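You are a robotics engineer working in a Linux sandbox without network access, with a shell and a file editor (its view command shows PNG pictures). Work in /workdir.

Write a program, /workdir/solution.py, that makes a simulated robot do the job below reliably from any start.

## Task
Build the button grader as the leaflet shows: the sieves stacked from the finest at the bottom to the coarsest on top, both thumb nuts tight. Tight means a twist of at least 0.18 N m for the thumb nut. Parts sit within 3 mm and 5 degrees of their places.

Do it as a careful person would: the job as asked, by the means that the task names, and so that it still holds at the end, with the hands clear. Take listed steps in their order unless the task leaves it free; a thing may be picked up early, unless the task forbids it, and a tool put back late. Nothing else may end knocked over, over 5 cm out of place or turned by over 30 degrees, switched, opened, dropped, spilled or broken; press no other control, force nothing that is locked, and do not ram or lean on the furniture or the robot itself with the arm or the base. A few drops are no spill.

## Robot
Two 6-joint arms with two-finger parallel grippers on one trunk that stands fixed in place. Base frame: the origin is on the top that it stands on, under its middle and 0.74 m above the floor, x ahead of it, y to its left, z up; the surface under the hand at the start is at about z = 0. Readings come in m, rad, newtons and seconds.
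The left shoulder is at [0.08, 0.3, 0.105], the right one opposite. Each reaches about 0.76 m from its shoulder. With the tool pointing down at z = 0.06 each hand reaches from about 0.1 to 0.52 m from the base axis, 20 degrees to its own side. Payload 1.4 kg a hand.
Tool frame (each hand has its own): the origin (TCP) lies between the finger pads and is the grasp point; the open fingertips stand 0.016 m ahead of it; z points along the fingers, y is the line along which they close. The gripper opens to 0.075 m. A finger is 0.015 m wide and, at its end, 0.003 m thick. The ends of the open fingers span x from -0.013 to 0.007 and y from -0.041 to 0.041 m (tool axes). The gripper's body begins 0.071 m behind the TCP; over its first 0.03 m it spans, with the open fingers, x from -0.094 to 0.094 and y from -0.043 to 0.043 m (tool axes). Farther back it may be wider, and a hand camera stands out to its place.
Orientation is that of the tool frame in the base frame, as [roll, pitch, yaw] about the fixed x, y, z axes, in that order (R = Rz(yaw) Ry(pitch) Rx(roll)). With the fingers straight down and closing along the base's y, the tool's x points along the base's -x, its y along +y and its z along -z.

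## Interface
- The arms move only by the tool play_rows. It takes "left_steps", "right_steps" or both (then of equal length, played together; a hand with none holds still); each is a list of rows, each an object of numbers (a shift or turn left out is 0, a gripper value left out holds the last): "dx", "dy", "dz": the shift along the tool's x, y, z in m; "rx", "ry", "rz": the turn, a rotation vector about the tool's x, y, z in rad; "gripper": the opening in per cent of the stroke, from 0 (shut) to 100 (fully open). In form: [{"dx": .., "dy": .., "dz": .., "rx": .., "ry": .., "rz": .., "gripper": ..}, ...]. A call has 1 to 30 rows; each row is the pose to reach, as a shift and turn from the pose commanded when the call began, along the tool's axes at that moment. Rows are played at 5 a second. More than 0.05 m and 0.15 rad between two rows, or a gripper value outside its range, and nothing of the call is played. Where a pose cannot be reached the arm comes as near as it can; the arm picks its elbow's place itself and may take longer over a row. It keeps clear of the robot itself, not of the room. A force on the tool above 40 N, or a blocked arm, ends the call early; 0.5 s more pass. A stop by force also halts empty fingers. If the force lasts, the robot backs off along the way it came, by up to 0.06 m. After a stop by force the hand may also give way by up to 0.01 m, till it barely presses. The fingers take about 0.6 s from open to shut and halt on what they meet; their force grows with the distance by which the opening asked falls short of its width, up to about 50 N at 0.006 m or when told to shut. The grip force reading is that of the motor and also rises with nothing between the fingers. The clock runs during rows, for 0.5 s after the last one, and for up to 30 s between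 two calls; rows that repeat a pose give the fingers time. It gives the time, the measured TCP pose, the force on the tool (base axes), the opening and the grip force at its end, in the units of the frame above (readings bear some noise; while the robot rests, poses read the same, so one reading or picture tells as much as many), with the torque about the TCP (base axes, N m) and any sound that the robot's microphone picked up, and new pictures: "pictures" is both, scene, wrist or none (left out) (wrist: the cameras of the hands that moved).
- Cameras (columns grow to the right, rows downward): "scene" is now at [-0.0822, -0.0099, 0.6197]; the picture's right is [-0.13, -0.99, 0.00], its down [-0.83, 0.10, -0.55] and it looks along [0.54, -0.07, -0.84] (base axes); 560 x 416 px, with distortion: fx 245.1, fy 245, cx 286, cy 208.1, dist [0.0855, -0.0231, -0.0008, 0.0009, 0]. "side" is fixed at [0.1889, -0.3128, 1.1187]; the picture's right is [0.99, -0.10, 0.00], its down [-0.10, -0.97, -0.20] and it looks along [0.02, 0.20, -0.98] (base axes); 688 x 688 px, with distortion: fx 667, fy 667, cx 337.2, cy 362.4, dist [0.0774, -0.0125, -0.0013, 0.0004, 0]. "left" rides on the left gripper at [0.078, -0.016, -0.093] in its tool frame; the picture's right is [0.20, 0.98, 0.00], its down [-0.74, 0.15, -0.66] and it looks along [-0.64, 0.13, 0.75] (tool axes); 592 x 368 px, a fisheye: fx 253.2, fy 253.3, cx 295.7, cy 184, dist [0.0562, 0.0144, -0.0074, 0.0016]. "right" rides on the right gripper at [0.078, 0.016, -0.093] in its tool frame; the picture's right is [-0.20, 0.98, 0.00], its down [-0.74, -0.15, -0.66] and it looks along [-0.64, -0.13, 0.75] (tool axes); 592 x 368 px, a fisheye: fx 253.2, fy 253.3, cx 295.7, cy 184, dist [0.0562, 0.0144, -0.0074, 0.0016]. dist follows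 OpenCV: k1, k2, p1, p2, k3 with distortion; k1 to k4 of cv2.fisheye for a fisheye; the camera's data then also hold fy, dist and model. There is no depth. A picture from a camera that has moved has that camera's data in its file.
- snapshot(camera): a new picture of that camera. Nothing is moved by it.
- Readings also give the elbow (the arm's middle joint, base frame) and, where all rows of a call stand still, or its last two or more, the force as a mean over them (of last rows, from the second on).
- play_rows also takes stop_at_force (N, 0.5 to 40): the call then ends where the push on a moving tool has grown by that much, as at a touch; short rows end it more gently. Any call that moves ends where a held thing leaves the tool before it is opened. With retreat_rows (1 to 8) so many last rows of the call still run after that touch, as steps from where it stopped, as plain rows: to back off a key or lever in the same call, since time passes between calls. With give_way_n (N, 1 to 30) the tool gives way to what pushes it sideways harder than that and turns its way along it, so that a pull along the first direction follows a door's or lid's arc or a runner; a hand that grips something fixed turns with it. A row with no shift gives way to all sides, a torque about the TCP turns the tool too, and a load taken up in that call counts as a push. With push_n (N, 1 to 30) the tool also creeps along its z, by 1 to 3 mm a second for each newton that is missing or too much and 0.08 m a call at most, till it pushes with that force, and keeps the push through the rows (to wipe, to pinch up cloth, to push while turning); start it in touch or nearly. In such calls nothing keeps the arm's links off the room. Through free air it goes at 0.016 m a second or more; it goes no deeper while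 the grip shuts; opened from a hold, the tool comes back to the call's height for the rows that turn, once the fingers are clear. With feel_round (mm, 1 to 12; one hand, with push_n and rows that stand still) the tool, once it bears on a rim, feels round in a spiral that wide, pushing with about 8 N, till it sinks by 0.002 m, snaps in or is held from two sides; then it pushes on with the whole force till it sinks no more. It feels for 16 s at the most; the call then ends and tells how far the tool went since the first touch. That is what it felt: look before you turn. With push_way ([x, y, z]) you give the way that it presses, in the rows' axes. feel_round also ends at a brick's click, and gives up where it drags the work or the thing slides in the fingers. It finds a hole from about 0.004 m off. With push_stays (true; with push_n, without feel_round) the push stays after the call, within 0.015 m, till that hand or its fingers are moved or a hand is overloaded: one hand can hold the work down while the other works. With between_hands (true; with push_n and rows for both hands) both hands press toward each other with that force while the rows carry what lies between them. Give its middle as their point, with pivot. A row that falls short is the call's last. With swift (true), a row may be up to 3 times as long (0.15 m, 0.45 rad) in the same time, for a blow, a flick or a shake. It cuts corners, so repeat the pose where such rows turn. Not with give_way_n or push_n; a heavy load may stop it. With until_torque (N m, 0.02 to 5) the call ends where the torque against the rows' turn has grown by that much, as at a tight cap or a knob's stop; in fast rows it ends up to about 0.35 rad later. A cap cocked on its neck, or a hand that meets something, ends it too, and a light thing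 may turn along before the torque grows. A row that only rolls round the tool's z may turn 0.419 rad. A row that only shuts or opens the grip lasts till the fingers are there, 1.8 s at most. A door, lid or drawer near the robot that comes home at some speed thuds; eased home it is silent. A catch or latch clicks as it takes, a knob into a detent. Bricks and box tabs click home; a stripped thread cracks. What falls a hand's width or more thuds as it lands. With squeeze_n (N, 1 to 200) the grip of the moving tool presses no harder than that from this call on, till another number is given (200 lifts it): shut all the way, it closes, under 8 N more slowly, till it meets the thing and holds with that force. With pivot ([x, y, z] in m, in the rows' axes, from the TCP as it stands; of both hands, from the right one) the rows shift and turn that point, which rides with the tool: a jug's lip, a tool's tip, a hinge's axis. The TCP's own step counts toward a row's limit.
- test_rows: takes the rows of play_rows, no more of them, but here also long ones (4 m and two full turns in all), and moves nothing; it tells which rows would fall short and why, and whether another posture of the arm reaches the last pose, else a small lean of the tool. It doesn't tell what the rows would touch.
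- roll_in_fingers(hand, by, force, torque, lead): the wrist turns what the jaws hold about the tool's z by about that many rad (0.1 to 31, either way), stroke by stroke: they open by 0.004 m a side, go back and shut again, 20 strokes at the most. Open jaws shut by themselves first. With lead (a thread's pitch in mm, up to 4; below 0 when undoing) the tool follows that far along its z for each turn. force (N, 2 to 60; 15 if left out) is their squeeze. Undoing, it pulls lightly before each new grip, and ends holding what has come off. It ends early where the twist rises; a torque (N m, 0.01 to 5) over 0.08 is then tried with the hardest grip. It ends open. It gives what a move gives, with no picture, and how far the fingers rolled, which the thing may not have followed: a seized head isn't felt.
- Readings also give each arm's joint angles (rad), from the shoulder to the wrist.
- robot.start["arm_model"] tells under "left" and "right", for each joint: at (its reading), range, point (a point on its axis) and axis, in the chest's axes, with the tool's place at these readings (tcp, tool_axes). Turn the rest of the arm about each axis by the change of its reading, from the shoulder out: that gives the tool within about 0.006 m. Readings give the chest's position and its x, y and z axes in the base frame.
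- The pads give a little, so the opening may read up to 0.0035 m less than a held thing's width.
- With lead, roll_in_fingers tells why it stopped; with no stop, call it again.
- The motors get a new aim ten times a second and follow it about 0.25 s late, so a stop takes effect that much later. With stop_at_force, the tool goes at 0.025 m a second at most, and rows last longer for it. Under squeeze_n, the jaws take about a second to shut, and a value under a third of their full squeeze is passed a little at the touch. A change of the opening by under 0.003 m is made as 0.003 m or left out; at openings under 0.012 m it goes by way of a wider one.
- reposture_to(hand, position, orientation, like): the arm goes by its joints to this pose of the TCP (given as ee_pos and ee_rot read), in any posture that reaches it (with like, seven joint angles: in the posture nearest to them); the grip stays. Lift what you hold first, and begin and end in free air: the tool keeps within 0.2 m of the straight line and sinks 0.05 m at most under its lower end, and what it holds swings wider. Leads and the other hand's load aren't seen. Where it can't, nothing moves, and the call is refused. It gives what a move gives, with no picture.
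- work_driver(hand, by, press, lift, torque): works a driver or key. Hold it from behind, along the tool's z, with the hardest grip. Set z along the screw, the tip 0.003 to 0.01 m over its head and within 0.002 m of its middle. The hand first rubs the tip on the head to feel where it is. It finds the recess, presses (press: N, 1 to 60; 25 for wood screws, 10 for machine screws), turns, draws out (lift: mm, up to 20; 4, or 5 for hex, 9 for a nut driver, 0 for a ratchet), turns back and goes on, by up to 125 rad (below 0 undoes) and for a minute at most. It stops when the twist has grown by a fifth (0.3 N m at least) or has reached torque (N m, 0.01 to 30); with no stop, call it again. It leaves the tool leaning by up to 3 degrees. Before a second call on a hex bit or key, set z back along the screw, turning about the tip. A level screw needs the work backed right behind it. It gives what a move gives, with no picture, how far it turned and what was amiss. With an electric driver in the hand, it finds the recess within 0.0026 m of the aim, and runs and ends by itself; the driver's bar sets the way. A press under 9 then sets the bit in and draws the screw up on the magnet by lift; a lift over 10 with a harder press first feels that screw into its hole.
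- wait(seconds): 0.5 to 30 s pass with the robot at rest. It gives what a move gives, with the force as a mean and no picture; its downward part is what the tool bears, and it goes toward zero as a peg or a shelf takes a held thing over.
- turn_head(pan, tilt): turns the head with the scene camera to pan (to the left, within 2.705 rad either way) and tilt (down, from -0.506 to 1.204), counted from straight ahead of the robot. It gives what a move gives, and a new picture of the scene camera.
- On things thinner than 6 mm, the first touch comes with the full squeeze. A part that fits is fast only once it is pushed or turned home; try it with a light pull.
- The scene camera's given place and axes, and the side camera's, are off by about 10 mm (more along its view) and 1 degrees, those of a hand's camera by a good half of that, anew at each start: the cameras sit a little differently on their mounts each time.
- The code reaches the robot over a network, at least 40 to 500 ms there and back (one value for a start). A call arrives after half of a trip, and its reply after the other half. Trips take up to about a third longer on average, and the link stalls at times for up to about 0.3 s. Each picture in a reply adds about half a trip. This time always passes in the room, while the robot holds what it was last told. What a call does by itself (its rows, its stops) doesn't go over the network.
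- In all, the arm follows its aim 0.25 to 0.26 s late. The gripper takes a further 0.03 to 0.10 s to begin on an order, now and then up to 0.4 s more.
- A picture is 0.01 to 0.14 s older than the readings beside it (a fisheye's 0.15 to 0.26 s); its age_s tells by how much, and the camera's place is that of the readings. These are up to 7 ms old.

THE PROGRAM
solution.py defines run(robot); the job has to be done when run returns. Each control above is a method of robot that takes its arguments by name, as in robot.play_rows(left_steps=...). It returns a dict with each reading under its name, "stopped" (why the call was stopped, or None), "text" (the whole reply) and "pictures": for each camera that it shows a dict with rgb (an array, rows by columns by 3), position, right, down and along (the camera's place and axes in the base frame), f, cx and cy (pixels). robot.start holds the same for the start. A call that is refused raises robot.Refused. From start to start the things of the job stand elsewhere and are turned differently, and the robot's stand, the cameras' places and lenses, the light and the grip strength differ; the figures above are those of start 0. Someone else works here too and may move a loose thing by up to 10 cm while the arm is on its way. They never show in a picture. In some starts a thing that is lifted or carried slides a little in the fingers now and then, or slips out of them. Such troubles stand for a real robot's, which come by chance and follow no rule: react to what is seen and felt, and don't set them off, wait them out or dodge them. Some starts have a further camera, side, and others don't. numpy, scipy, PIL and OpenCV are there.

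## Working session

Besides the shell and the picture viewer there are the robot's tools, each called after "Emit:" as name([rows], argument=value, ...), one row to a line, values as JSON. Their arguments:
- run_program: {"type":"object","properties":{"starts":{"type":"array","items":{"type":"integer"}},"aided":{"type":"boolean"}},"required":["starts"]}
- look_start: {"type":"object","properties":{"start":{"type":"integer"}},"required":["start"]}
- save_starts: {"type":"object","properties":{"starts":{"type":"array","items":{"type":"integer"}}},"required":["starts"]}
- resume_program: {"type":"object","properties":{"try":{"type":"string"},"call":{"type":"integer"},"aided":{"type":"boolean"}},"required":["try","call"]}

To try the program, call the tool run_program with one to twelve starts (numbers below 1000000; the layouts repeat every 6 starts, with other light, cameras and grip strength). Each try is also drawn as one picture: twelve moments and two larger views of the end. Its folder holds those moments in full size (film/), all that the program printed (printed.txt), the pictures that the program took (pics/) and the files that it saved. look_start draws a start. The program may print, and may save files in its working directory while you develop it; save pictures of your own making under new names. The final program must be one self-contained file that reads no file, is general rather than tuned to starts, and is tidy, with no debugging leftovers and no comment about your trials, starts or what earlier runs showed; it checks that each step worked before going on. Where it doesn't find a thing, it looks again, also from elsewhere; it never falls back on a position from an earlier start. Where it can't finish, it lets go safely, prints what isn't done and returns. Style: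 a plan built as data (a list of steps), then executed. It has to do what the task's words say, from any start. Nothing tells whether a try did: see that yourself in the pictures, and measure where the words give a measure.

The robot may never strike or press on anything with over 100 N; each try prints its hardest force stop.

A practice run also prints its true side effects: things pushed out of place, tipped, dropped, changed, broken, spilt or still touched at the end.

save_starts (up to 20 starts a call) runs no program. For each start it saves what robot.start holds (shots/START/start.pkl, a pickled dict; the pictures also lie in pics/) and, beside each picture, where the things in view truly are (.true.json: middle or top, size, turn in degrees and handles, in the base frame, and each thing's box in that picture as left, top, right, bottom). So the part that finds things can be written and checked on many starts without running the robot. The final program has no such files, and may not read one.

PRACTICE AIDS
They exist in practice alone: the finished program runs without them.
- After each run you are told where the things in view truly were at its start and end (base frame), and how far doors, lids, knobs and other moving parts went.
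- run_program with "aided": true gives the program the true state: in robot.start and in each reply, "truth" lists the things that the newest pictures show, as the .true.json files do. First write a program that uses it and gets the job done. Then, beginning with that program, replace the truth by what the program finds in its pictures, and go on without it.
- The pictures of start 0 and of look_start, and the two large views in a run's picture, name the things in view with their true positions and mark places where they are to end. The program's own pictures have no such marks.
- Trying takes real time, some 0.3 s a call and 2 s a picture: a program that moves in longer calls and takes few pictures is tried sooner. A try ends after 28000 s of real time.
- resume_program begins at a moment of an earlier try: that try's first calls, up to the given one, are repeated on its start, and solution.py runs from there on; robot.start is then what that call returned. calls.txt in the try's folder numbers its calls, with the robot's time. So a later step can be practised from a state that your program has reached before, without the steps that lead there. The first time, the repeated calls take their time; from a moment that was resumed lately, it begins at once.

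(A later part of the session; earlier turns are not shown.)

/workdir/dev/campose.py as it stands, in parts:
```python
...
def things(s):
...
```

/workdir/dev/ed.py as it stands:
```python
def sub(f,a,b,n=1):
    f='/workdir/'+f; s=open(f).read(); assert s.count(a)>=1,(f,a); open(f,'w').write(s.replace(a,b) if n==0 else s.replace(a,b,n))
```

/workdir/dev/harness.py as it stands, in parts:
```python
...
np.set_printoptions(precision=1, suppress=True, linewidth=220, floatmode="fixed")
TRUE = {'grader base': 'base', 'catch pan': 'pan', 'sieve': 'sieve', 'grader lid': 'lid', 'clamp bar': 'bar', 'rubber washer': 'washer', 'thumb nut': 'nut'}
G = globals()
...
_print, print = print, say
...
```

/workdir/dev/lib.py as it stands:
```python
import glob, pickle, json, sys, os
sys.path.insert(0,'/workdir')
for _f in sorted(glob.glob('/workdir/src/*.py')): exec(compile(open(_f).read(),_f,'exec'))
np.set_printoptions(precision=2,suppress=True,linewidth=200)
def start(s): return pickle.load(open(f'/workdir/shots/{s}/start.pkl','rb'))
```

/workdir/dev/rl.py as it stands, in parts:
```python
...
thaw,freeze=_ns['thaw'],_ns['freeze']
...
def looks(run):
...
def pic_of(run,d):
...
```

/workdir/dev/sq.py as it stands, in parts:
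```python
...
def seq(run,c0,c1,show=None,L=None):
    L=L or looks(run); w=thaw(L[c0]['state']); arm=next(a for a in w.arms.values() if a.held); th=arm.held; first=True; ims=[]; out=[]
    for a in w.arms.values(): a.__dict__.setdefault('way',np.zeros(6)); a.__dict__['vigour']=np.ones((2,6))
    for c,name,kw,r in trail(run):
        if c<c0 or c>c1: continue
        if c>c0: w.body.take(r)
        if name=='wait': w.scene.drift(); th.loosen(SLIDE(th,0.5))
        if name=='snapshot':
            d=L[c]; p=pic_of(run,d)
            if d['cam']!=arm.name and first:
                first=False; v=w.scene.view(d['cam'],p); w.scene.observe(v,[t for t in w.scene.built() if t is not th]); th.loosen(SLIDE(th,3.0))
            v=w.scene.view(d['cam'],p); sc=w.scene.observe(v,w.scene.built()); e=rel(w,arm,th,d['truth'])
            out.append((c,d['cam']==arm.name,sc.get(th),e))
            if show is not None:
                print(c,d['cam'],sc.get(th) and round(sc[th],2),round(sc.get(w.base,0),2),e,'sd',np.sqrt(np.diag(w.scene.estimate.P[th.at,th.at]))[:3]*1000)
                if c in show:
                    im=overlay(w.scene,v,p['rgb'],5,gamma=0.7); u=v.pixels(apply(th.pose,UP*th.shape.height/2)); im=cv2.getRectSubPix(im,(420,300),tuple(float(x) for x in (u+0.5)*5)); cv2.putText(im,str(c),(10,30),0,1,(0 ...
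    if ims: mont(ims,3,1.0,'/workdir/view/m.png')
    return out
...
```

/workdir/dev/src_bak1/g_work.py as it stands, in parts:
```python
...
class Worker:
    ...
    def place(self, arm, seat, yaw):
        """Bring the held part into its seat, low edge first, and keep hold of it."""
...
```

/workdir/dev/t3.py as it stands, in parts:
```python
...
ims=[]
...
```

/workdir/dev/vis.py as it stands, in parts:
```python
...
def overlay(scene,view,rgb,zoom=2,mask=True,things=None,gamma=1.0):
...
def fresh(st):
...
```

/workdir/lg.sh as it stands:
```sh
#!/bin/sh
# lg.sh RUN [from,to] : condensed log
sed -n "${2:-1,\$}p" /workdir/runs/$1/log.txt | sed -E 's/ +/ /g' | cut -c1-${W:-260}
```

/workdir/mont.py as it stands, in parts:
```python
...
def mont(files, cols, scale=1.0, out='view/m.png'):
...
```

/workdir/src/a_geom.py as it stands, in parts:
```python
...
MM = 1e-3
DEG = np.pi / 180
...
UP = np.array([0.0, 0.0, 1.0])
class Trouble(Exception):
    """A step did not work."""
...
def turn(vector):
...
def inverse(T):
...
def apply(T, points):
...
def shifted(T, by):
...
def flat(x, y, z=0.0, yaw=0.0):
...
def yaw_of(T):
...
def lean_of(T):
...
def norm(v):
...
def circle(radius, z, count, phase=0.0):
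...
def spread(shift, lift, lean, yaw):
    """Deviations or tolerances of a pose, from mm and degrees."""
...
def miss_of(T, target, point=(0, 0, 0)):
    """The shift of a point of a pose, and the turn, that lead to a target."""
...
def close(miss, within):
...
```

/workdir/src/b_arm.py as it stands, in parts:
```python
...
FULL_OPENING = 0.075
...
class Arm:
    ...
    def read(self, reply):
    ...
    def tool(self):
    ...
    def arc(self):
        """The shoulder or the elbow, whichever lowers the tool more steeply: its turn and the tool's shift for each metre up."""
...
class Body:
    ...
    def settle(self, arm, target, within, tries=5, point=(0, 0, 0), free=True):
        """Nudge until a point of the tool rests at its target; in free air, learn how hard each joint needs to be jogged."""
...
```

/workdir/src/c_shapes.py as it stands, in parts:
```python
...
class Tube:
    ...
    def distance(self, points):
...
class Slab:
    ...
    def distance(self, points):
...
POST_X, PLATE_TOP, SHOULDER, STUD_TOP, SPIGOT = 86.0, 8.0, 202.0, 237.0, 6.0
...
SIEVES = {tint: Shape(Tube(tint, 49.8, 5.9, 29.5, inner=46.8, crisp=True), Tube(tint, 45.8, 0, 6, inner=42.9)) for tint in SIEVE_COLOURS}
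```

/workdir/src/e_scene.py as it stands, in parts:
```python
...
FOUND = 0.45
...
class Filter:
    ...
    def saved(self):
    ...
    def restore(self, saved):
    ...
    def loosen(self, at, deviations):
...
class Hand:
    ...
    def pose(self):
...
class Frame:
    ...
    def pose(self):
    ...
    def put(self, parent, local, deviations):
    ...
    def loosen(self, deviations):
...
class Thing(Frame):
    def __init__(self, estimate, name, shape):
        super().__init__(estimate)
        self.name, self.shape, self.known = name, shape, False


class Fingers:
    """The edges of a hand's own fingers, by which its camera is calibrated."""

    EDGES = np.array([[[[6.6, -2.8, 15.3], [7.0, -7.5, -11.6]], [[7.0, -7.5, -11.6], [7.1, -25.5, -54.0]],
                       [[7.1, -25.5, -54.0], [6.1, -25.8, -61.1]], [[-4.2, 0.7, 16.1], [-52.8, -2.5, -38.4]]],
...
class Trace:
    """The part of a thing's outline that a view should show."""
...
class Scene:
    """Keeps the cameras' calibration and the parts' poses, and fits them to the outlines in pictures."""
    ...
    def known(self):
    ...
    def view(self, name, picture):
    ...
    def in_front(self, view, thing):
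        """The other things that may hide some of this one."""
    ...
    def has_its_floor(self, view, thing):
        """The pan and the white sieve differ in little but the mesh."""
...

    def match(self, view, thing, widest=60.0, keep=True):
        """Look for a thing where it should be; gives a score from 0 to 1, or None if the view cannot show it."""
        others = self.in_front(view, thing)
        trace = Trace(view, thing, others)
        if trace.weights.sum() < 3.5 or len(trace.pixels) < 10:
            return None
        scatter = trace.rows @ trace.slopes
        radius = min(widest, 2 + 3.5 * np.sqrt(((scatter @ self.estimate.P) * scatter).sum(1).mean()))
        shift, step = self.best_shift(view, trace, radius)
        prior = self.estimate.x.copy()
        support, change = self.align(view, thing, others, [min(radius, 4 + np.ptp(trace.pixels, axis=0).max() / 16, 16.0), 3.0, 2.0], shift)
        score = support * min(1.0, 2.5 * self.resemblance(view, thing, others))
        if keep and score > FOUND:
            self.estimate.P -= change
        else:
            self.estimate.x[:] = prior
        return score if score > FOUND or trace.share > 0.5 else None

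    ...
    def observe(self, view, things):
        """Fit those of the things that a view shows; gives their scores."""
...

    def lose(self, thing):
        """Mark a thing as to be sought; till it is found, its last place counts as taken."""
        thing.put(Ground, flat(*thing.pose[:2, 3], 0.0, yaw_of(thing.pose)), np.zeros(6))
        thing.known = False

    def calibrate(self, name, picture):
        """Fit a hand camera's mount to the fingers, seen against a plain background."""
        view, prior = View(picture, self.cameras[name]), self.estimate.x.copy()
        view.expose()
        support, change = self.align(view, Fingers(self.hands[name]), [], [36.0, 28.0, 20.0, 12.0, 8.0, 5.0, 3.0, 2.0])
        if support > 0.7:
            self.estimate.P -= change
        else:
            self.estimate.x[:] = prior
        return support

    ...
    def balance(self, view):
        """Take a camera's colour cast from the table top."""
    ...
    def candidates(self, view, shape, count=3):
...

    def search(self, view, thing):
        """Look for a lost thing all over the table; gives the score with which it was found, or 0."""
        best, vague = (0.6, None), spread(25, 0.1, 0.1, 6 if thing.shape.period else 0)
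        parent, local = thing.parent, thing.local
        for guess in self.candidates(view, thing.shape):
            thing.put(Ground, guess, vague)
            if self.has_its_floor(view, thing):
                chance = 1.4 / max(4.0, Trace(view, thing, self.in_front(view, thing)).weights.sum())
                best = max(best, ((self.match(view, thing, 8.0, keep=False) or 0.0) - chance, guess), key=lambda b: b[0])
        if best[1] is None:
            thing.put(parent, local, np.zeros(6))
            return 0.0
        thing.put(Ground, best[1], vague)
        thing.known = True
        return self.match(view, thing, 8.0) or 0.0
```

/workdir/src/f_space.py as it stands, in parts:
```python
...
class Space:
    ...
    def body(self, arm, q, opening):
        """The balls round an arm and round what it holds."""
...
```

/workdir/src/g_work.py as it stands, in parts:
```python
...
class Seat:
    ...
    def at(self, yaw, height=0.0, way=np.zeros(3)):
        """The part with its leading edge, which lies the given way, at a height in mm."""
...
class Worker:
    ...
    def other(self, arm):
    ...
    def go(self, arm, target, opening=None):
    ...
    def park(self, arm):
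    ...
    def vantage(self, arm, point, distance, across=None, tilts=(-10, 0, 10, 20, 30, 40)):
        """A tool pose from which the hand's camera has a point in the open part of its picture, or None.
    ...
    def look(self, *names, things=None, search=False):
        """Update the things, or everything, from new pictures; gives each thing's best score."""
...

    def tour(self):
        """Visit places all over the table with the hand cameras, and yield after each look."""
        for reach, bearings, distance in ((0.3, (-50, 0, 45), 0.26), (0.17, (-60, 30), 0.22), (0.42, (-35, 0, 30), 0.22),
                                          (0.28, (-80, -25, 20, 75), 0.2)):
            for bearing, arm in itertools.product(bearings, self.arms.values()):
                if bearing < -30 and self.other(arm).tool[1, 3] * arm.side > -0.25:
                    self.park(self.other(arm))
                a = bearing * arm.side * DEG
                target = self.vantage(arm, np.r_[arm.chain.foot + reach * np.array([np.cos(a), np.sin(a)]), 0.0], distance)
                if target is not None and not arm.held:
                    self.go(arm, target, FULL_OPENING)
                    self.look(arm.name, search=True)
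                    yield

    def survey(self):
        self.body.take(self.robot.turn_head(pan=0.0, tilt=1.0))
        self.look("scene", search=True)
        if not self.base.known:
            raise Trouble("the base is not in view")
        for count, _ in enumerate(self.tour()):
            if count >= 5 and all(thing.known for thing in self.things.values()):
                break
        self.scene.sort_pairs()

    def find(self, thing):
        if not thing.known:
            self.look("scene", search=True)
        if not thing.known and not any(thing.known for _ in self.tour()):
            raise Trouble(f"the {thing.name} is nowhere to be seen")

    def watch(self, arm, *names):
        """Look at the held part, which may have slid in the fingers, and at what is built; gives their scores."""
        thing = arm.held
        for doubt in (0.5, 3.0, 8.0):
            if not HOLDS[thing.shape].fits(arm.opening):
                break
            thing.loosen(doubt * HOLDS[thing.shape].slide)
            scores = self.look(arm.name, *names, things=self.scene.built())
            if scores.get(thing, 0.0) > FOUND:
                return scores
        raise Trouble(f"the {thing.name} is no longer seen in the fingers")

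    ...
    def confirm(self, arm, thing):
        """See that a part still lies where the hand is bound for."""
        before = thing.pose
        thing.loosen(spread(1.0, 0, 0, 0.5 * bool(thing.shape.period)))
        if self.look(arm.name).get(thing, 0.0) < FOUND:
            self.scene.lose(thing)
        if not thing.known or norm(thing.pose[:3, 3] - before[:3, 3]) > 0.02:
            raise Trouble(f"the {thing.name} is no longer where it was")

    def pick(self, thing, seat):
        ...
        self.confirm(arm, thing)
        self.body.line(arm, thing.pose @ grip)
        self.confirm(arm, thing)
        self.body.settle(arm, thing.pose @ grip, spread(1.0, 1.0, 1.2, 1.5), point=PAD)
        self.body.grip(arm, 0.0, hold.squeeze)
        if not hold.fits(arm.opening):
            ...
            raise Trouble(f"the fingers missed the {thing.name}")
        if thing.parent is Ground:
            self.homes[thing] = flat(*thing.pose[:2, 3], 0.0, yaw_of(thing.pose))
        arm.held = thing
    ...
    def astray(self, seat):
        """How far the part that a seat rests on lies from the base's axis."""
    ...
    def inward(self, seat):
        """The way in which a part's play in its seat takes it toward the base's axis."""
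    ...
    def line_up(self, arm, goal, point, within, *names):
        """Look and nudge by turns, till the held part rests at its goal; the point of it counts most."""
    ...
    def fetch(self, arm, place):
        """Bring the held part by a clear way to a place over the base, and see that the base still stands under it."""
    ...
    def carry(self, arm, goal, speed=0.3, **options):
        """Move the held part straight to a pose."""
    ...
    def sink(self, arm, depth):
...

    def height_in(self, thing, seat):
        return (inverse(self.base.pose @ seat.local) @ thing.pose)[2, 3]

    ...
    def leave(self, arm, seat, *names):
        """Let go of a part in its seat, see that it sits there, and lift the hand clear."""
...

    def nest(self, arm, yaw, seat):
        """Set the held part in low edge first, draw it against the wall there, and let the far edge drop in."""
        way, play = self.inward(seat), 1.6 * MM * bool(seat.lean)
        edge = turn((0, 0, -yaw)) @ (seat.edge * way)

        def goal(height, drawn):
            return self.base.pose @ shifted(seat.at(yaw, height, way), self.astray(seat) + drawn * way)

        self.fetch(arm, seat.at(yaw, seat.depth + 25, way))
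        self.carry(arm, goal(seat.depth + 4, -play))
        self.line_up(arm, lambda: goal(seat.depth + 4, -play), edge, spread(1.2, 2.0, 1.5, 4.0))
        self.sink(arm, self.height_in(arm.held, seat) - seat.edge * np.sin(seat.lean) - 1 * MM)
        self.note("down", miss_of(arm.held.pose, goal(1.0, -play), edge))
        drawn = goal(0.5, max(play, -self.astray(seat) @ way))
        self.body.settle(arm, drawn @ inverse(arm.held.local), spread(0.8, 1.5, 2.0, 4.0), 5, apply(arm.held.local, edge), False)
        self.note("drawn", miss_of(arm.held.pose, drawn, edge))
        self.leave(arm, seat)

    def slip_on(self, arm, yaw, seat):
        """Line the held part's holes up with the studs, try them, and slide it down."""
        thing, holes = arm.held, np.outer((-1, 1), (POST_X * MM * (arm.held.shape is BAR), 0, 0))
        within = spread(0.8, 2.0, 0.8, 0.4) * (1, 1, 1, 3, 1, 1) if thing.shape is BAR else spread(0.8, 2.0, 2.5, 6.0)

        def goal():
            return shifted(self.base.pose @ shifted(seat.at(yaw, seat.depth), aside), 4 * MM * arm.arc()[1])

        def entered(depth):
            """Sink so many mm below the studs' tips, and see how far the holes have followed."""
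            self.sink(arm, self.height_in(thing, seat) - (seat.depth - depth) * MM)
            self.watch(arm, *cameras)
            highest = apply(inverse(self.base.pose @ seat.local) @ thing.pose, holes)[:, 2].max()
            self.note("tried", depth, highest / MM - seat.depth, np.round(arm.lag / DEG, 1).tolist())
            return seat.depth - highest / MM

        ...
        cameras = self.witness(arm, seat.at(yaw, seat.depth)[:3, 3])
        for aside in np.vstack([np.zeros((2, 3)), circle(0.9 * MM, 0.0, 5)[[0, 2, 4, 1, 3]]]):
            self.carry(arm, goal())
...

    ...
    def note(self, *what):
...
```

```bash
cd /workdir && python3 dev/t3.py > /tmp/t3_old.txt; python3 - <<'E'
import sys; sys.path.insert(0,'dev')
from ed import sub
f='src/e_scene.py'
sub(f,"def match(self, view, thing, widest=60.0, keep=True):","def match(self, view, thing, widest=60.0):")
sub(f,"        if keep and score > FOUND:","        if score > FOUND:")
s=open(f).read()
a=s.index("    def lose(self, thing):"); b=s.index("    def calibrate(self, name, picture):")
s=s[:a]+'''    def lose(self, thing):
        """Mark a thing as to be sought; till it is found, the place where it would come to rest counts as taken."""
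        place, thing.known = thing.pose, False
        points = np.vstack([place[:3, 3] * (1, 1, 0)] + [apply(t.pose, t.shape.corners) for t in self.known() if t.parent is not thing])
        under = (norm(points[:, :2] - place[:2, 3]) < thing.shape.radius) & (points[:, 2] < place[2, 3] + 10 * MM)
        thing.put(Ground, flat(*place[:2, 3], points[under, 2].max(), yaw_of(place)), np.zeros(6))

'''+s[b:]
a=s.index("    def search(self, view, thing):")
s=s[:a]+'''    def askew(self, thing):
        """Poses in which a lost thing may have come to lie on other things."""
        (x, y, z), yaw = thing.pose[:3, 3], yaw_of(thing.pose)
        leans = np.vstack([0 * UP, circle(14 * DEG, 0.0, 6), circle(28 * DEG, 0.0, 10)])[:1 if thing.shape.radius < 0.02 else None]
        poses = [pose((x, y, max(PLATE_TOP * MM, thing.shape.radius * norm(lean))), turn(lean)) for lean in leans]
        poses += [pose((x, y, z), turn(lean)) for lean in leans if z > 25 * MM]
        return [T @ flat(0, 0, 0, yaw) for T in poses]

    def has_room(self, thing):
        """Whether a thing keeps out of the table and of the other things."""
        points = apply(thing.pose, thing.shape.corners)
        gaps = [t.shape.distance(apply(inverse(t.pose), points)) for t in self.known()]
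        return points[:, 2].min() > -8 * MM and all((gap < 0).mean() < 0.25 for gap in gaps)

    def search(self, view, thing):
        """Look for a lost thing all over the table, and from close by also askew where it was lost; gives its score, or 0."""
        before, turned = self.estimate.saved(), bool(thing.shape.period)
        best = (0.6, thing.parent, thing.nominal, before)
        trials = [(guess, spread(25, 0.1, 0.1, 6 * turned), 8.0, 0.0) for guess in self.candidates(view, thing.shape)]
        if thing.parent and thing is not self.base and view.camera.parent is not Ground:
            trials += [(guess, spread(20, 10, 7, 15 * turned), 60.0, 0.08) for guess in self.askew(thing)]
        for guess, vague, widest, handicap in trials:
            thing.put(Ground, guess, vague)
            score = self.match(view, thing, widest) or 0.0
            if score > FOUND and self.has_its_floor(view, thing) and self.has_room(thing):
                chance = 1.4 / max(4.0, Trace(view, thing, self.in_front(view, thing)).weights.sum())
                best = max(best, (score - chance - handicap, Ground, guess, self.estimate.saved()), key=lambda b: b[0])
            self.estimate.restore(before)
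        score, thing.parent, thing.nominal, state = best
        self.estimate.restore(state)
        thing.known = state is not before
        return score * thing.known

'''
open(f,'w').write(s)
E
python3 dev/t3.py > /tmp/t3_new.txt; paste -d'\n' /tmp/t3_old.txt /tmp/t3_new.txt | cut -c1-200
```

```text
0 3.6 [ 0.42 -1.13] bas:9/84 yel:5/95 gre:8/82 whi:6/95 blu:9/80 ora:6/93 red:7/93 bar:7/100 lid:8/100 pan:12/98 lef:6/100 rig:-- lef:6/100 rig:9/100
0 4.1 [ 0.42 -1.13] bas:4/83 yel:0/91 gre:-- whi:4/92 blu:4/77 ora:1/90 red:2/90 bar:3/93 lid:3/95 pan:7/91 lef:2/65 rig:-- lef:2/69 rig:4/65
1 3.6 [-0.74  0.59] bas:11/86 yel:11/81 gre:7/99 whi:11/98 blu:10/85 ora:12/89 red:12/87 bar:11/100 lid:11/98 pan:6/89 lef:13/98 rig:9/97 lef:12/100 rig:--
1 4.1 [-0.74  0.59] bas:10/85 yel:11/78 gre:6/86 whi:10/96 blu:9/81 ora:11/87 red:11/83 bar:10/94 lid:10/93 pan:5/82 lef:12/80 rig:8/75 lef:11/72 rig:--
2 3.6 [ 0.71 -1.53] bas:14/82 yel:17/93 gre:-- whi:15/99 blu:14/87 ora:17/93 red:15/98 bar:13/99 lid:11/100 pan:12/96 lef:19/100 rig:-- lef:19/100 rig:--
2 4.1 [ 0.71 -1.53] bas:16/80 yel:19/89 gre:-- whi:17/96 blu:16/82 ora:19/90 red:18/94 bar:15/91 lid:12/95 pan:14/88 lef:21/67 rig:-- lef:21/65 rig:--
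3 4.0 [-0.07  0.71] bas:6/85 yel:5/89 gre:5/67 whi:5/99 blu:6/88 ora:7/96 red:6/95 bar:7/98 lid:8/100 pan:3/96 lef:6/100 rig:-- lef:5/100 rig:10/100
3 4.2 [-0.07  0.71] bas:7/84 yel:7/86 gre:6/61 whi:6/96 blu:7/84 ora:9/94 red:7/92 bar:8/92 lid:9/96 pan:4/88 lef:7/83 rig:-- lef:6/70 rig:10/65
4 3.9 [-0.02 -0.93] bas:7/87 yel:4/94 gre:15/87 whi:7/96 blu:9/86 ora:-- red:2/93 bar:6/92 lid:10/100 pan:8/98 lef:16/100 rig:-- lef:13/100 rig:--
4 4.2 [-0.02 -0.93] bas:13/85 yel:12/87 gre:16/84 whi:13/92 blu:13/81 ora:-- red:9/88 bar:12/84 lid:14/95 pan:12/91 lef:17/80 rig:-- lef:15/65 rig:--
5 4.1 [ 0.83 -1.69] bas:6/86 yel:2/84 gre:10/96 whi:5/99 blu:6/92 ora:5/94 red:4/98 bar:5/100 lid:6/100 pan:11/98 lef:4/96 rig:-- lef:3/100 rig:--
5 4.1 [ 0.83 -1.69] bas:7/84 yel:3/80 gre:11/84 whi:5/96 blu:7/88 ora:5/91 red:5/94 bar:6/94 lid:8/96 pan:11/91 lef:4/65 rig:-- lef:4/70 rig:--
6 4.2 [ 0.56 -0.18] bas:10/81 yel:8/94 gre:-- whi:7/99 blu:15/89 ora:3/96 red:9/93 bar:12/99 lid:17/100 pan:8/95 lef:4/100 rig:-- lef:6/100 rig:--
6 4.0 [ 0.56 -0.18] bas:10/80 yel:9/90 gre:-- whi:8/95 blu:15/85 ora:4/93 red:10/89 bar:13/92 lid:17/95 pan:8/87 lef:6/65 rig:-- lef:8/65 rig:--
7 4.3 [ 1.  -1.3] bas:11/81 yel:16/87 gre:14/71 whi:10/98 blu:19/89 ora:12/79 red:14/88 bar:15/99 lid:19/88 pan:10/94 lef:14/98 rig:19/100 lef:17/100 rig:--
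7 4.2 [ 1.  -1.3] bas:13/80 yel:18/84 gre:16/63 whi:12/95 blu:20/85 ora:14/76 red:16/85 bar:18/94 lid:20/83 pan:14/71 lef:15/81 rig:20/61 lef:19/72 rig:--
8 4.1 [-0.13  0.66] bas:9/86 yel:12/92 gre:-- whi:9/95 blu:9/92 ora:11/95 red:11/90 bar:9/100 lid:13/100 pan:11/94 lef:10/100 rig:-- lef:10/100 rig:--
8 4.0 [-0.13  0.66] bas:7/85 yel:9/88 gre:-- whi:7/91 blu:7/88 ora:8/92 red:7/85 bar:7/91 lid:11/95 pan:7/85 lef:7/65 rig:-- lef:7/65 rig:--
9 4.3 [-0.48  2.32] bas:4/84 yel:5/90 gre:3/96 whi:5/99 blu:6/82 ora:3/94 red:4/97 bar:5/100 lid:5/100 pan:4/95 lef:5/100 rig:-- lef:5/100 rig:--
9 4.1 [-0.48  2.32] bas:4/83 yel:5/87 gre:3/86 whi:5/96 blu:6/78 ora:3/91 red:4/94 bar:5/93 lid:5/96 pan:4/88 lef:5/81 rig:-- lef:5/68 rig:--
10 4.0 [ 1.93 -2.22] bas:13/91 yel:13/97 gre:12/75 whi:12/96 blu:19/81 ora:-- red:15/93 bar:14/90 lid:17/100 pan:6/100 lef:17/100 rig:-- lef:17/100 rig:--
10 3.9 [ 1.93 -2.22] bas:17/89 yel:17/90 gre:17/72 whi:16/92 blu:23/76 ora:-- red:18/88 bar:18/82 lid:22/95 pan:11/92 lef:22/79 rig:-- lef:22/65 rig:--
11 4.1 [ 1.38 -1.27] bas:8/87 yel:3/84 gre:14/94 whi:7/99 blu:10/91 ora:3/91 red:5/95 bar:8/100 lid:10/100 pan:14/96 lef:4/100 rig:-- lef:2/100 rig:--
11 3.9 [ 1.38 -1.27] bas:9/85 yel:5/81 gre:14/80 whi:8/96 blu:10/87 ora:5/88 red:6/92 bar:9/94 lid:10/96 pan:15/89 lef:6/79 rig:-- lef:4/72 rig:--
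12 4.2 [ 0.82 -0.74] bas:8/83 yel:14/86 gre:8/93 whi:10/98 blu:10/86 ora:13/75 red:11/94 bar:11/99 lid:10/100 pan:6/98 lef:17/93 rig:-- lef:17/100 rig:--
12 3.9 [ 0.82 -0.74] bas:10/82 yel:16/83 gre:10/72 whi:11/95 blu:13/82 ora:14/72 red:13/91 bar:13/93 lid:13/96 pan:8/92 lef:-- rig:-- lef:19/73 rig:--
13 4.5 [0.44 0.26] bas:4/88 yel:5/88 gre:3/86 whi:5/99 blu:4/85 ora:4/97 red:4/93 bar:3/99 lid:1/99 pan:4/99 lef:3/100 rig:4/100 lef:5/100 rig:--
13 3.8 [0.44 0.26] bas:5/86 yel:7/84 gre:5/71 whi:7/95 blu:5/81 ora:6/93 red:6/89 bar:6/92 lid:3/93 pan:4/91 lef:5/79 rig:7/78 lef:8/66 rig:--
14 4.2 [ 0.79 -1.15] bas:12/88 yel:9/94 gre:15/78 whi:9/99 blu:15/87 ora:8/95 red:11/97 bar:12/100 lid:17/100 pan:14/92 lef:7/100 rig:-- lef:9/100 rig:--
14 3.8 [ 0.79 -1.15] bas:11/87 yel:9/90 gre:13/63 whi:9/95 blu:13/82 ora:9/91 red:10/92 bar:11/91 lid:15/95 pan:12/84 lef:9/65 rig:-- lef:10/65 rig:--
15 4.3 [ 0.21 -1.31] bas:11/84 yel:15/90 gre:14/87 whi:14/99 blu:14/85 ora:14/94 red:13/98 bar:12/100 lid:11/100 pan:11/99 lef:16/100 rig:-- lef:17/100 rig:--
15 3.7 [ 0.21 -1.31] bas:11/82 yel:15/87 gre:14/74 whi:14/96 blu:14/80 ora:14/91 red:13/93 bar:12/92 lid:11/95 pan:11/91 lef:16/79 rig:-- lef:17/65 rig:--
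16 4.2 [ 1.26 -0.45] bas:24/85 yel:26/88 gre:24/93 whi:25/95 blu:24/92 ora:-- red:25/93 bar:23/90 lid:21/100 pan:21/96 lef:23/100 rig:-- lef:23/100 rig:--
16 3.5 [ 1.26 -0.45] bas:22/84 yel:23/84 gre:22/90 whi:23/91 blu:22/88 ora:-- red:22/89 bar:21/83 lid:18/96 pan:19/90 lef:21/70 rig:-- lef:21/68 rig:--
17 4.4 [ 1.65 -1.17] bas:19/86 yel:24/91 gre:12/100 whi:22/99 blu:17/92 ora:26/93 red:24/83 bar:21/99 lid:11/100 pan:17/98 lef:29/100 rig:-- lef:29/100 rig:--
17 3.5 [ 1.65 -1.17] bas:15/84 yel:19/87 gre:9/82 whi:18/96 blu:13/87 ora:21/90 red:19/77 bar:16/92 lid:7/95 pan:14/90 lef:24/65 rig:-- lef:23/69 rig:--
18 4.3 [ 0.09 -0.68] bas:6/88 yel:6/84 gre:-- whi:6/99 blu:4/87 ora:7/97 red:7/92 bar:5/99 lid:3/100 pan:9/96 lef:9/100 rig:-- lef:9/100 rig:--
18 3.5 [ 0.09 -0.68] bas:4/86 yel:5/80 gre:-- whi:5/95 blu:2/82 ora:4/94 red:5/88 bar:4/92 lid:1/95 pan:7/88 lef:7/65 rig:-- lef:6/65 rig:--
19 4.6 [ 0.85 -1.17] bas:7/82 yel:7/94 gre:11/98 whi:7/98 blu:9/83 ora:7/95 red:6/96 bar:7/100 lid:8/98 pan:10/98 lef:6/100 rig:10/100 lef:5/100 rig:--
19 3.8 [ 0.85 -1.17] bas:7/80 yel:6/90 gre:11/81 whi:7/95 blu:8/79 ora:7/92 red:5/92 bar:7/94 lid:8/92 pan:10/90 lef:5/81 rig:10/80 lef:4/68 rig:--
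```

```bash
cd /workdir && cat > /tmp/d1.py <<'E'
import sys; sys.path.insert(0,'/workdir/dev')
from vis import *
st=start(0); arms,sc=fresh(st)
v=sc.view('scene',st['pictures']['scene']); sc.balance(v)
m=Scene.match
def match(self,view,thing,*a,**k):
    s=m(self,view,thing,*a,**k); print(thing.name,s and round(s,3),thing.pose[:3,3]*1000,self.estimate.x[view.camera.at][:3]*1000); return s
Scene.match=match
for n in ('base','yellow','green'): print('->',sc.search(v,sc.things[n]))
E
python3 /tmp/d1.py; mv src src_new; cp -r dev/src_bak6 src; python3 /tmp/d1.py; rm -r src; mv src_new src
```

```text
base 0.838 [268.73 -51.01  -0.  ] [-0.18 -0.8  -8.82]
base 0.844 [268.79 -53.88  -0.  ] [ 1.56 -1.03 -8.56]
base 0.841 [268.66 -48.19  -0.  ] [-1.93 -0.65 -9.36]
-> 0.8298358767120707
yellow 0.946 [368.62 258.69  -0.  ] [ 1.91 -0.88 -9.83]
yellow 0.94 [365.5  259.71  -0.  ] [  2.07   0.55 -11.34]
yellow 0.939 [367.7  256.33  -0.  ] [  3.39  -0.25 -10.32]
-> 0.9106095568568443
green 0.816 [ 208.11 -408.26    0.  ] [  1.13  -0.03 -10.65]
green 0.001 [ 254. -324.    0.] [ 1.91 -0.88 -9.83]
-> 0.0
base 0.838 [260. -48.   0.] [0. 0. 0.]
base 0.844 [260. -68.   0.] [0. 0. 0.]
base 0.841 [260. -28.   0.] [0. 0. 0.]
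base 0.844 [268.79 -53.88  -0.  ] [ 1.56 -1.03 -8.56]
-> 0.8444243502488298
yellow 0.946 [364. 256.   0.] [ 1.56 -1.03 -8.56]
yellow 0.94 [344. 258.   0.] [ 1.56 -1.03 -8.56]
yellow 0.939 [354. 238.   0.] [ 1.56 -1.03 -8.56]
yellow 0.946 [368.62 258.69  -0.  ] [ 1.91 -0.88 -9.83]
-> 0.9457523130968877
green 0.816 [ 198. -398.    0.] [ 1.91 -0.88 -9.83]
green 0.001 [ 254. -324.    0.] [ 1.91 -0.88 -9.83]
green 0.816 [ 208.11 -408.26    0.  ] [  1.13  -0.03 -10.65]
-> 0.8156119199691553
```

```bash
cd /workdir && python3 - <<'E'
import sys; sys.path.insert(0,'dev')
from ed import sub
f='src/g_work.py'
s=open(f).read()
a=s.index("    def tour(self):"); b=s.index("    def survey(self):")
s=s[:a]+'''    def visit(self, arm, point, distance):
        """Search round a point with the camera of a free hand; tells whether it could be brought there."""
        target = None if arm.held else self.vantage(arm, point, distance)
        if target is not None:
            self.go(arm, target, FULL_OPENING)
            self.look(arm.name, search=True)
        return target is not None

    def tour(self):
        """Visit places all over the table with the hand cameras, and yield after each look."""
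        for reach, bearings, distance in ((0.3, (-50, 0, 45), 0.26), (0.17, (-60, 30), 0.22), (0.42, (-35, 0, 30), 0.22),
                                          (0.28, (-80, -25, 20, 75), 0.2)):
            for bearing, arm in itertools.product(bearings, self.arms.values()):
                if bearing < -30 and self.other(arm).tool[1, 3] * arm.side > -0.25:
                    self.park(self.other(arm))
                a = bearing * arm.side * DEG
                if self.visit(arm, np.r_[arm.chain.foot + reach * np.array([np.cos(a), np.sin(a)]), 0.0], distance):
                    yield

    def hunt(self, thing):
        """Look closely where a thing was lost, then from the head, then all over the table, and yield after each look."""
        place = thing.pose[:3, 3] if thing.parent else None
        for arm in sorted(self.arms.values(), key=lambda a: -a.side * place[1]) if thing.parent else ():
            self.park(self.other(arm))
            yield self.visit(arm, place, 0.22)
        yield self.look("scene", search=True)
        yield from self.tour()

'''+s[b:]
a=s.index("    def find(self, thing):"); b=s.index("    def watch(self")
s=s[:a]+'''    def find(self, thing):
        if not thing.known and not any(thing.known for _ in self.hunt(thing)):
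            raise Trouble(f"the {thing.name} is nowhere to be seen")

'''+s[b:]
open(f,'w').write(s)
sub(f,"        thing.loosen(spread(1.0, 0, 0, 0.5 * bool(thing.shape.period)))\n","        thing.loosen(spread(1.0, 1.0 * thing.propped, 1.0 * thing.propped, 0.5 * bool(thing.shape.period)))\n")
sub(f,"        if thing.parent is Ground:\n            self.homes[thing]","        if not thing.propped or thing not in self.homes:\n            self.homes[thing]")
sub(f,'''            self.scene.lose(thing)
            raise Trouble(f"the {thing.name} is not seen in its place")
        if proud > 2.5 * MM or''','''            self.scene.lose(thing)
        if not thing.known or proud > 2.5 * MM or''')
s=open(f).read()
a=s.index("    def nest(self"); b=s.index("    def slip_on(self")
s=s[:a]+'''    def nest(self, arm, yaw, seat):
        """Set the held part in low edge first, draw it against the wall there, and let the far edge drop in."""
        thing, way, play = arm.held, self.inward(seat), 1.6 * MM * bool(seat.lean)
        edge, low = turn((0, 0, -yaw)) @ (seat.edge * way), seat.depth - 3.5

        def goal(height, drawn):
            return self.base.pose @ shifted(seat.at(yaw, height, way), self.astray(seat) + drawn * way)

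        def above():
            return shifted(goal(seat.depth - 1, -play), 5 * MM * arm.arc()[1])

        def inside():
            return goal(low, max(play, -self.astray(seat) @ way))

        self.fetch(arm, seat.at(yaw, seat.depth + 25, way))
        for lenience in (1.4, 1.8, 2.2, 2.8):
            self.carry(arm, above())
            self.line_up(arm, above, edge, spread(1.2, 2.0, 1.5, 4.0))
            for share in (0.6, 1.0):
                self.sink(arm, share * max(0.0, self.height_in(thing, seat, edge) - low * MM))
            self.note("down", miss_of(thing.pose, goal(low, -play), edge))
            self.body.settle(arm, inside() @ inverse(thing.local), spread(0.8, 1.5, 2.0, 4.0), 5, apply(thing.local, edge), False)
            self.note("drawn", miss_of(thing.pose, inside(), edge))
            self.watch(arm)
            self.note("seen", miss_of(thing.pose, inside(), edge))
            if close(miss_of(thing.pose, inside(), edge), spread(lenience, 2 * lenience, 4.0, 15.0)):
                return self.leave(arm, seat)
            self.sink(arm, self.height_in(thing, seat, edge) - (seat.depth + 4) * MM)
        raise Trouble(f"the {thing.name} does not go into its place")

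'''+s[b:]
open(f,'w').write(s)
sub(f,'''    def height_in(self, thing, seat):
        return (inverse(self.base.pose @ seat.local) @ thing.pose)[2, 3]''','''    def height_in(self, thing, seat, points=(0, 0, 0)):
        """How far the highest of some points of a part is over its seat."""
        return apply(inverse(self.base.pose @ seat.local) @ thing.pose, points)[..., 2].max()''')
sub(f,'''            highest = apply(inverse(self.base.pose @ seat.local) @ thing.pose, holes)[:, 2].max()
            self.note("tried", depth, highest / MM - seat.depth, np.round(arm.lag / DEG, 1).tolist())
            return seat.depth - highest / MM''','''            self.note("tried", depth, self.height_in(thing, seat, holes) / MM - seat.depth, np.round(arm.lag / DEG, 1).tolist())
            return seat.depth - self.height_in(thing, seat, holes) / MM''')
sub(f,"circle(0.9 * MM, 0.0, 5)","circle(1.25 * MM, 0.0, 5)")
sub('src/e_scene.py','''        self.name, self.shape, self.known = name, shape, False
''','''        self.name, self.shape, self.known = name, shape, False

    @property
    def propped(self):
        """Whether it lies on something else than the table."""
        return abs(self.pose[2, 3]) > 1.5 * MM
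''')
E
cat > dev/ask.py <<'E'
from rl import *
np.set_printoptions(precision=1,floatmode='fixed',suppress=True,linewidth=240)
run,name,c0=sys.argv[1],sys.argv[2],int(sys.argv[3]); L=looks(run); ims=[]
KIND={'grader base': 'base', 'catch pan': 'pan', 'sieve': 'sieve', 'grader lid': 'lid', 'clamp bar': 'bar', 'rubber washer': 'washer', 'thumb nut': 'nut'}
last=thaw(L[c0]['state']).things[name].pose
for c in map(int,sys.argv[4:]):
    d=L[c]; w=thaw(d['state']); th=w.things[name]; th.put(Ground,last,np.zeros(6)); w.scene.lose(th); p=pic_of(run,d); v=w.scene.view(d['cam'],p)
    w.scene.observe(v,w.scene.known()); z=th.pose[:3,3]*1000; t0=time.time(); s=w.scene.search(v,th)
    cen=apply(th.pose,UP*th.shape.height/2); kind='sieve' if name in SIEVES else name.split()[-1]
    t=min((t for t in d['truth'] if KIND.get(t['name'])==kind),key=lambda t:norm(cen-t['centre']),default=None)
    print(c,d['cam'],'lost at',z,round(s,2),f'{time.time()-t0:.1f}s',cen*1000,round(lean_of(th.pose)/DEG,1),t and (t['centre'],t['tilt']))
    im=overlay(w.scene,v,p['rgb'],1.2,things=[th]); cv2.putText(im,str(c),(10,30),0,1,(0,255,255),2); ims.append(im)
mont(ims,3,1.0,'/workdir/view/m.png')
E
python3 dev/ask.py 026_start19 blue 205 205 211 215 219; W=200 ./lg.sh 026_start19 | awk -F'[][ ]' '$2>=215' | grep -o "^\[[0-9]* [0-9]*s\] look [a-z]*\|blue:[0-9.]*\|Trying.*" | tr '\n' ' '
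```

```text
205 right lost at [241.1 -71.3 106.6] 0.61 1.5s [242.7 -77.1 117.9] 15.3 ([0.248, -0.07, 0.119], 15)
211 left lost at [241.1 -71.3 106.6] 0.77 1.1s [241.2 -72.2 118.4] 27.4 ([0.248, -0.07, 0.119], 15)
215 right lost at [241.1 -71.3 106.6] 0.62 1.7s [242.3 -78.4 118.8] 14.9 ([0.248, -0.07, 0.119], 15)
[215 382s] look right blue:0.00 [218 387s] look left blue:0.00 [221 392s] look right blue:0.00 [224 397s] look left blue:0.00 [227 402s] look right blue:0.00 [230 409s] look left blue:0.00 [234 420s] look right blue:0.00 [237 425s] look left blue:0.00 [240 434s] look right blue:0.00 [243 440s] look left blue:0.00 [247 450s] look right blue:0.00 [250 455s] look left blue:0.00 [253 459s] look right blue:0.00 [256 464s] look left blue:0.00 [259 468s] look right blue:0.00 [263 480s] look left blue:0.00 [268 497s] look right blue:0.00 [271 504s] look left blue:0.00 [274 511s] look right blue:0.00 [277 517s] look left blue:0.00 [280 521s] look right blue:0.00 [283 527s] look left blue:0.00 [286 532s] look right blue:0.00 Trying to stack the blue sieve: the blue is nowhere to be seen. [288 534s] look scene blue:0.83 [292 546s] look right blue:0.36 Trying to stack the blue sieve: the blue is no longer where it was. [294 548s] look scene blue:0.87 [297 554s] look right blue:0.47 [300 558s] look right blue:0.40 Trying to stack the blue sieve: the blue is no longer where it was. [302 560s] look scene blue:0.77 [305 565s] look right blue:0.39 Trying to stack the blue sieve: the blue is no longer where it was. [307 566s] look scene blue:0.81 [310 572s] look right blue:0.42 Trying to stack the blue sieve: the blue is no longer where it was. [312 574s] look scene blue:0.77 [315 580s] look right blue:0.45 [318 584s] look right blue:0.35 Trying to stack the blue sieve: the blue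 is no longer where it was. Traceback (most recent call last):
  File "/workdir/dev/ask.py", line 7, in <module>
    d=L[c]; w=thaw(d['state']); th=w.things[name]; th.put(Ground,last,np.zeros(6)); w.scene.lose(th); p=pic_of(run,d); v=w.scene.view(d['cam'],p)
      ~^^^
KeyError: 219
```

```bash
cd /workdir && python3 dev/ask.py 026_start19 blue 292 292 297 300 305 310 318; cp view/m.png view/m2.png;  python3 dev/ask.py 026_start19 blue 205 205 211 215 218 221 224; python3 -c "
import cv2,numpy as np
a,b=cv2.imread('/workdir/view/m.png'),cv2.imread('/workdir/view/m2.png'); cv2.imwrite('/workdir/view/m.png',cv2.resize(np.vstack([a,b]),None,fx=0.8,fy=0.8,interpolation=cv2.INTER_AREA))"
```

```text
292 right lost at [ 372.9 -159.9    8.6] 0.0 0.9s [ 372.9 -159.9   23.3] 0.0 ([0.377, -0.149, 0.024], 169)
297 right lost at [ 372.9 -159.9    5.1] 0.0 1.0s [ 372.9 -159.9   19.8] 0.0 ([0.377, -0.149, 0.024], 169)
300 right lost at [ 372.9 -159.9    5.1] 0.0 0.9s [ 372.9 -159.9   19.8] 0.0 ([0.377, -0.149, 0.024], 169)
305 right lost at [ 372.9 -159.9    5.1] 0.0 1.0s [ 372.9 -159.9   19.8] 0.0 ([0.377, -0.149, 0.024], 169)
310 right lost at [ 372.9 -159.9    5.1] 0.0 1.1s [ 372.9 -159.9   19.8] 0.0 ([0.377, -0.149, 0.024], 169)
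318 right lost at [ 372.9 -159.9    8.6] 0.0 0.8s [ 372.9 -159.9   23.3] 0.0 ([0.377, -0.149, 0.024], 169)
205 right lost at [241.1 -71.3 106.6] 0.61 1.6s [242.7 -77.1 117.9] 15.3 ([0.248, -0.07, 0.119], 15)
211 left lost at [241.1 -71.3 106.6] 0.77 1.1s [241.2 -72.2 118.4] 27.4 ([0.248, -0.07, 0.119], 15)
215 right lost at [241.1 -71.3 106.6] 0.62 1.9s [242.3 -78.4 118.8] 14.9 ([0.248, -0.07, 0.119], 15)
218 left lost at [241.1 -71.3 106.6] 0.0 0.3s [241.1 -71.3 121.3] 0.0 ([0.248, -0.07, 0.119], 15)
221 right lost at [241.1 -71.3 106.6] 0.0 0.7s [241.1 -71.3 121.4] 0.0 ([0.247, -0.066, 0.092], 0)
224 left lost at [241.1 -71.3 106.6] 0.0 0.3s [241.1 -71.3 121.4] 0.0 ([0.247, -0.066, 0.092], 0)
```

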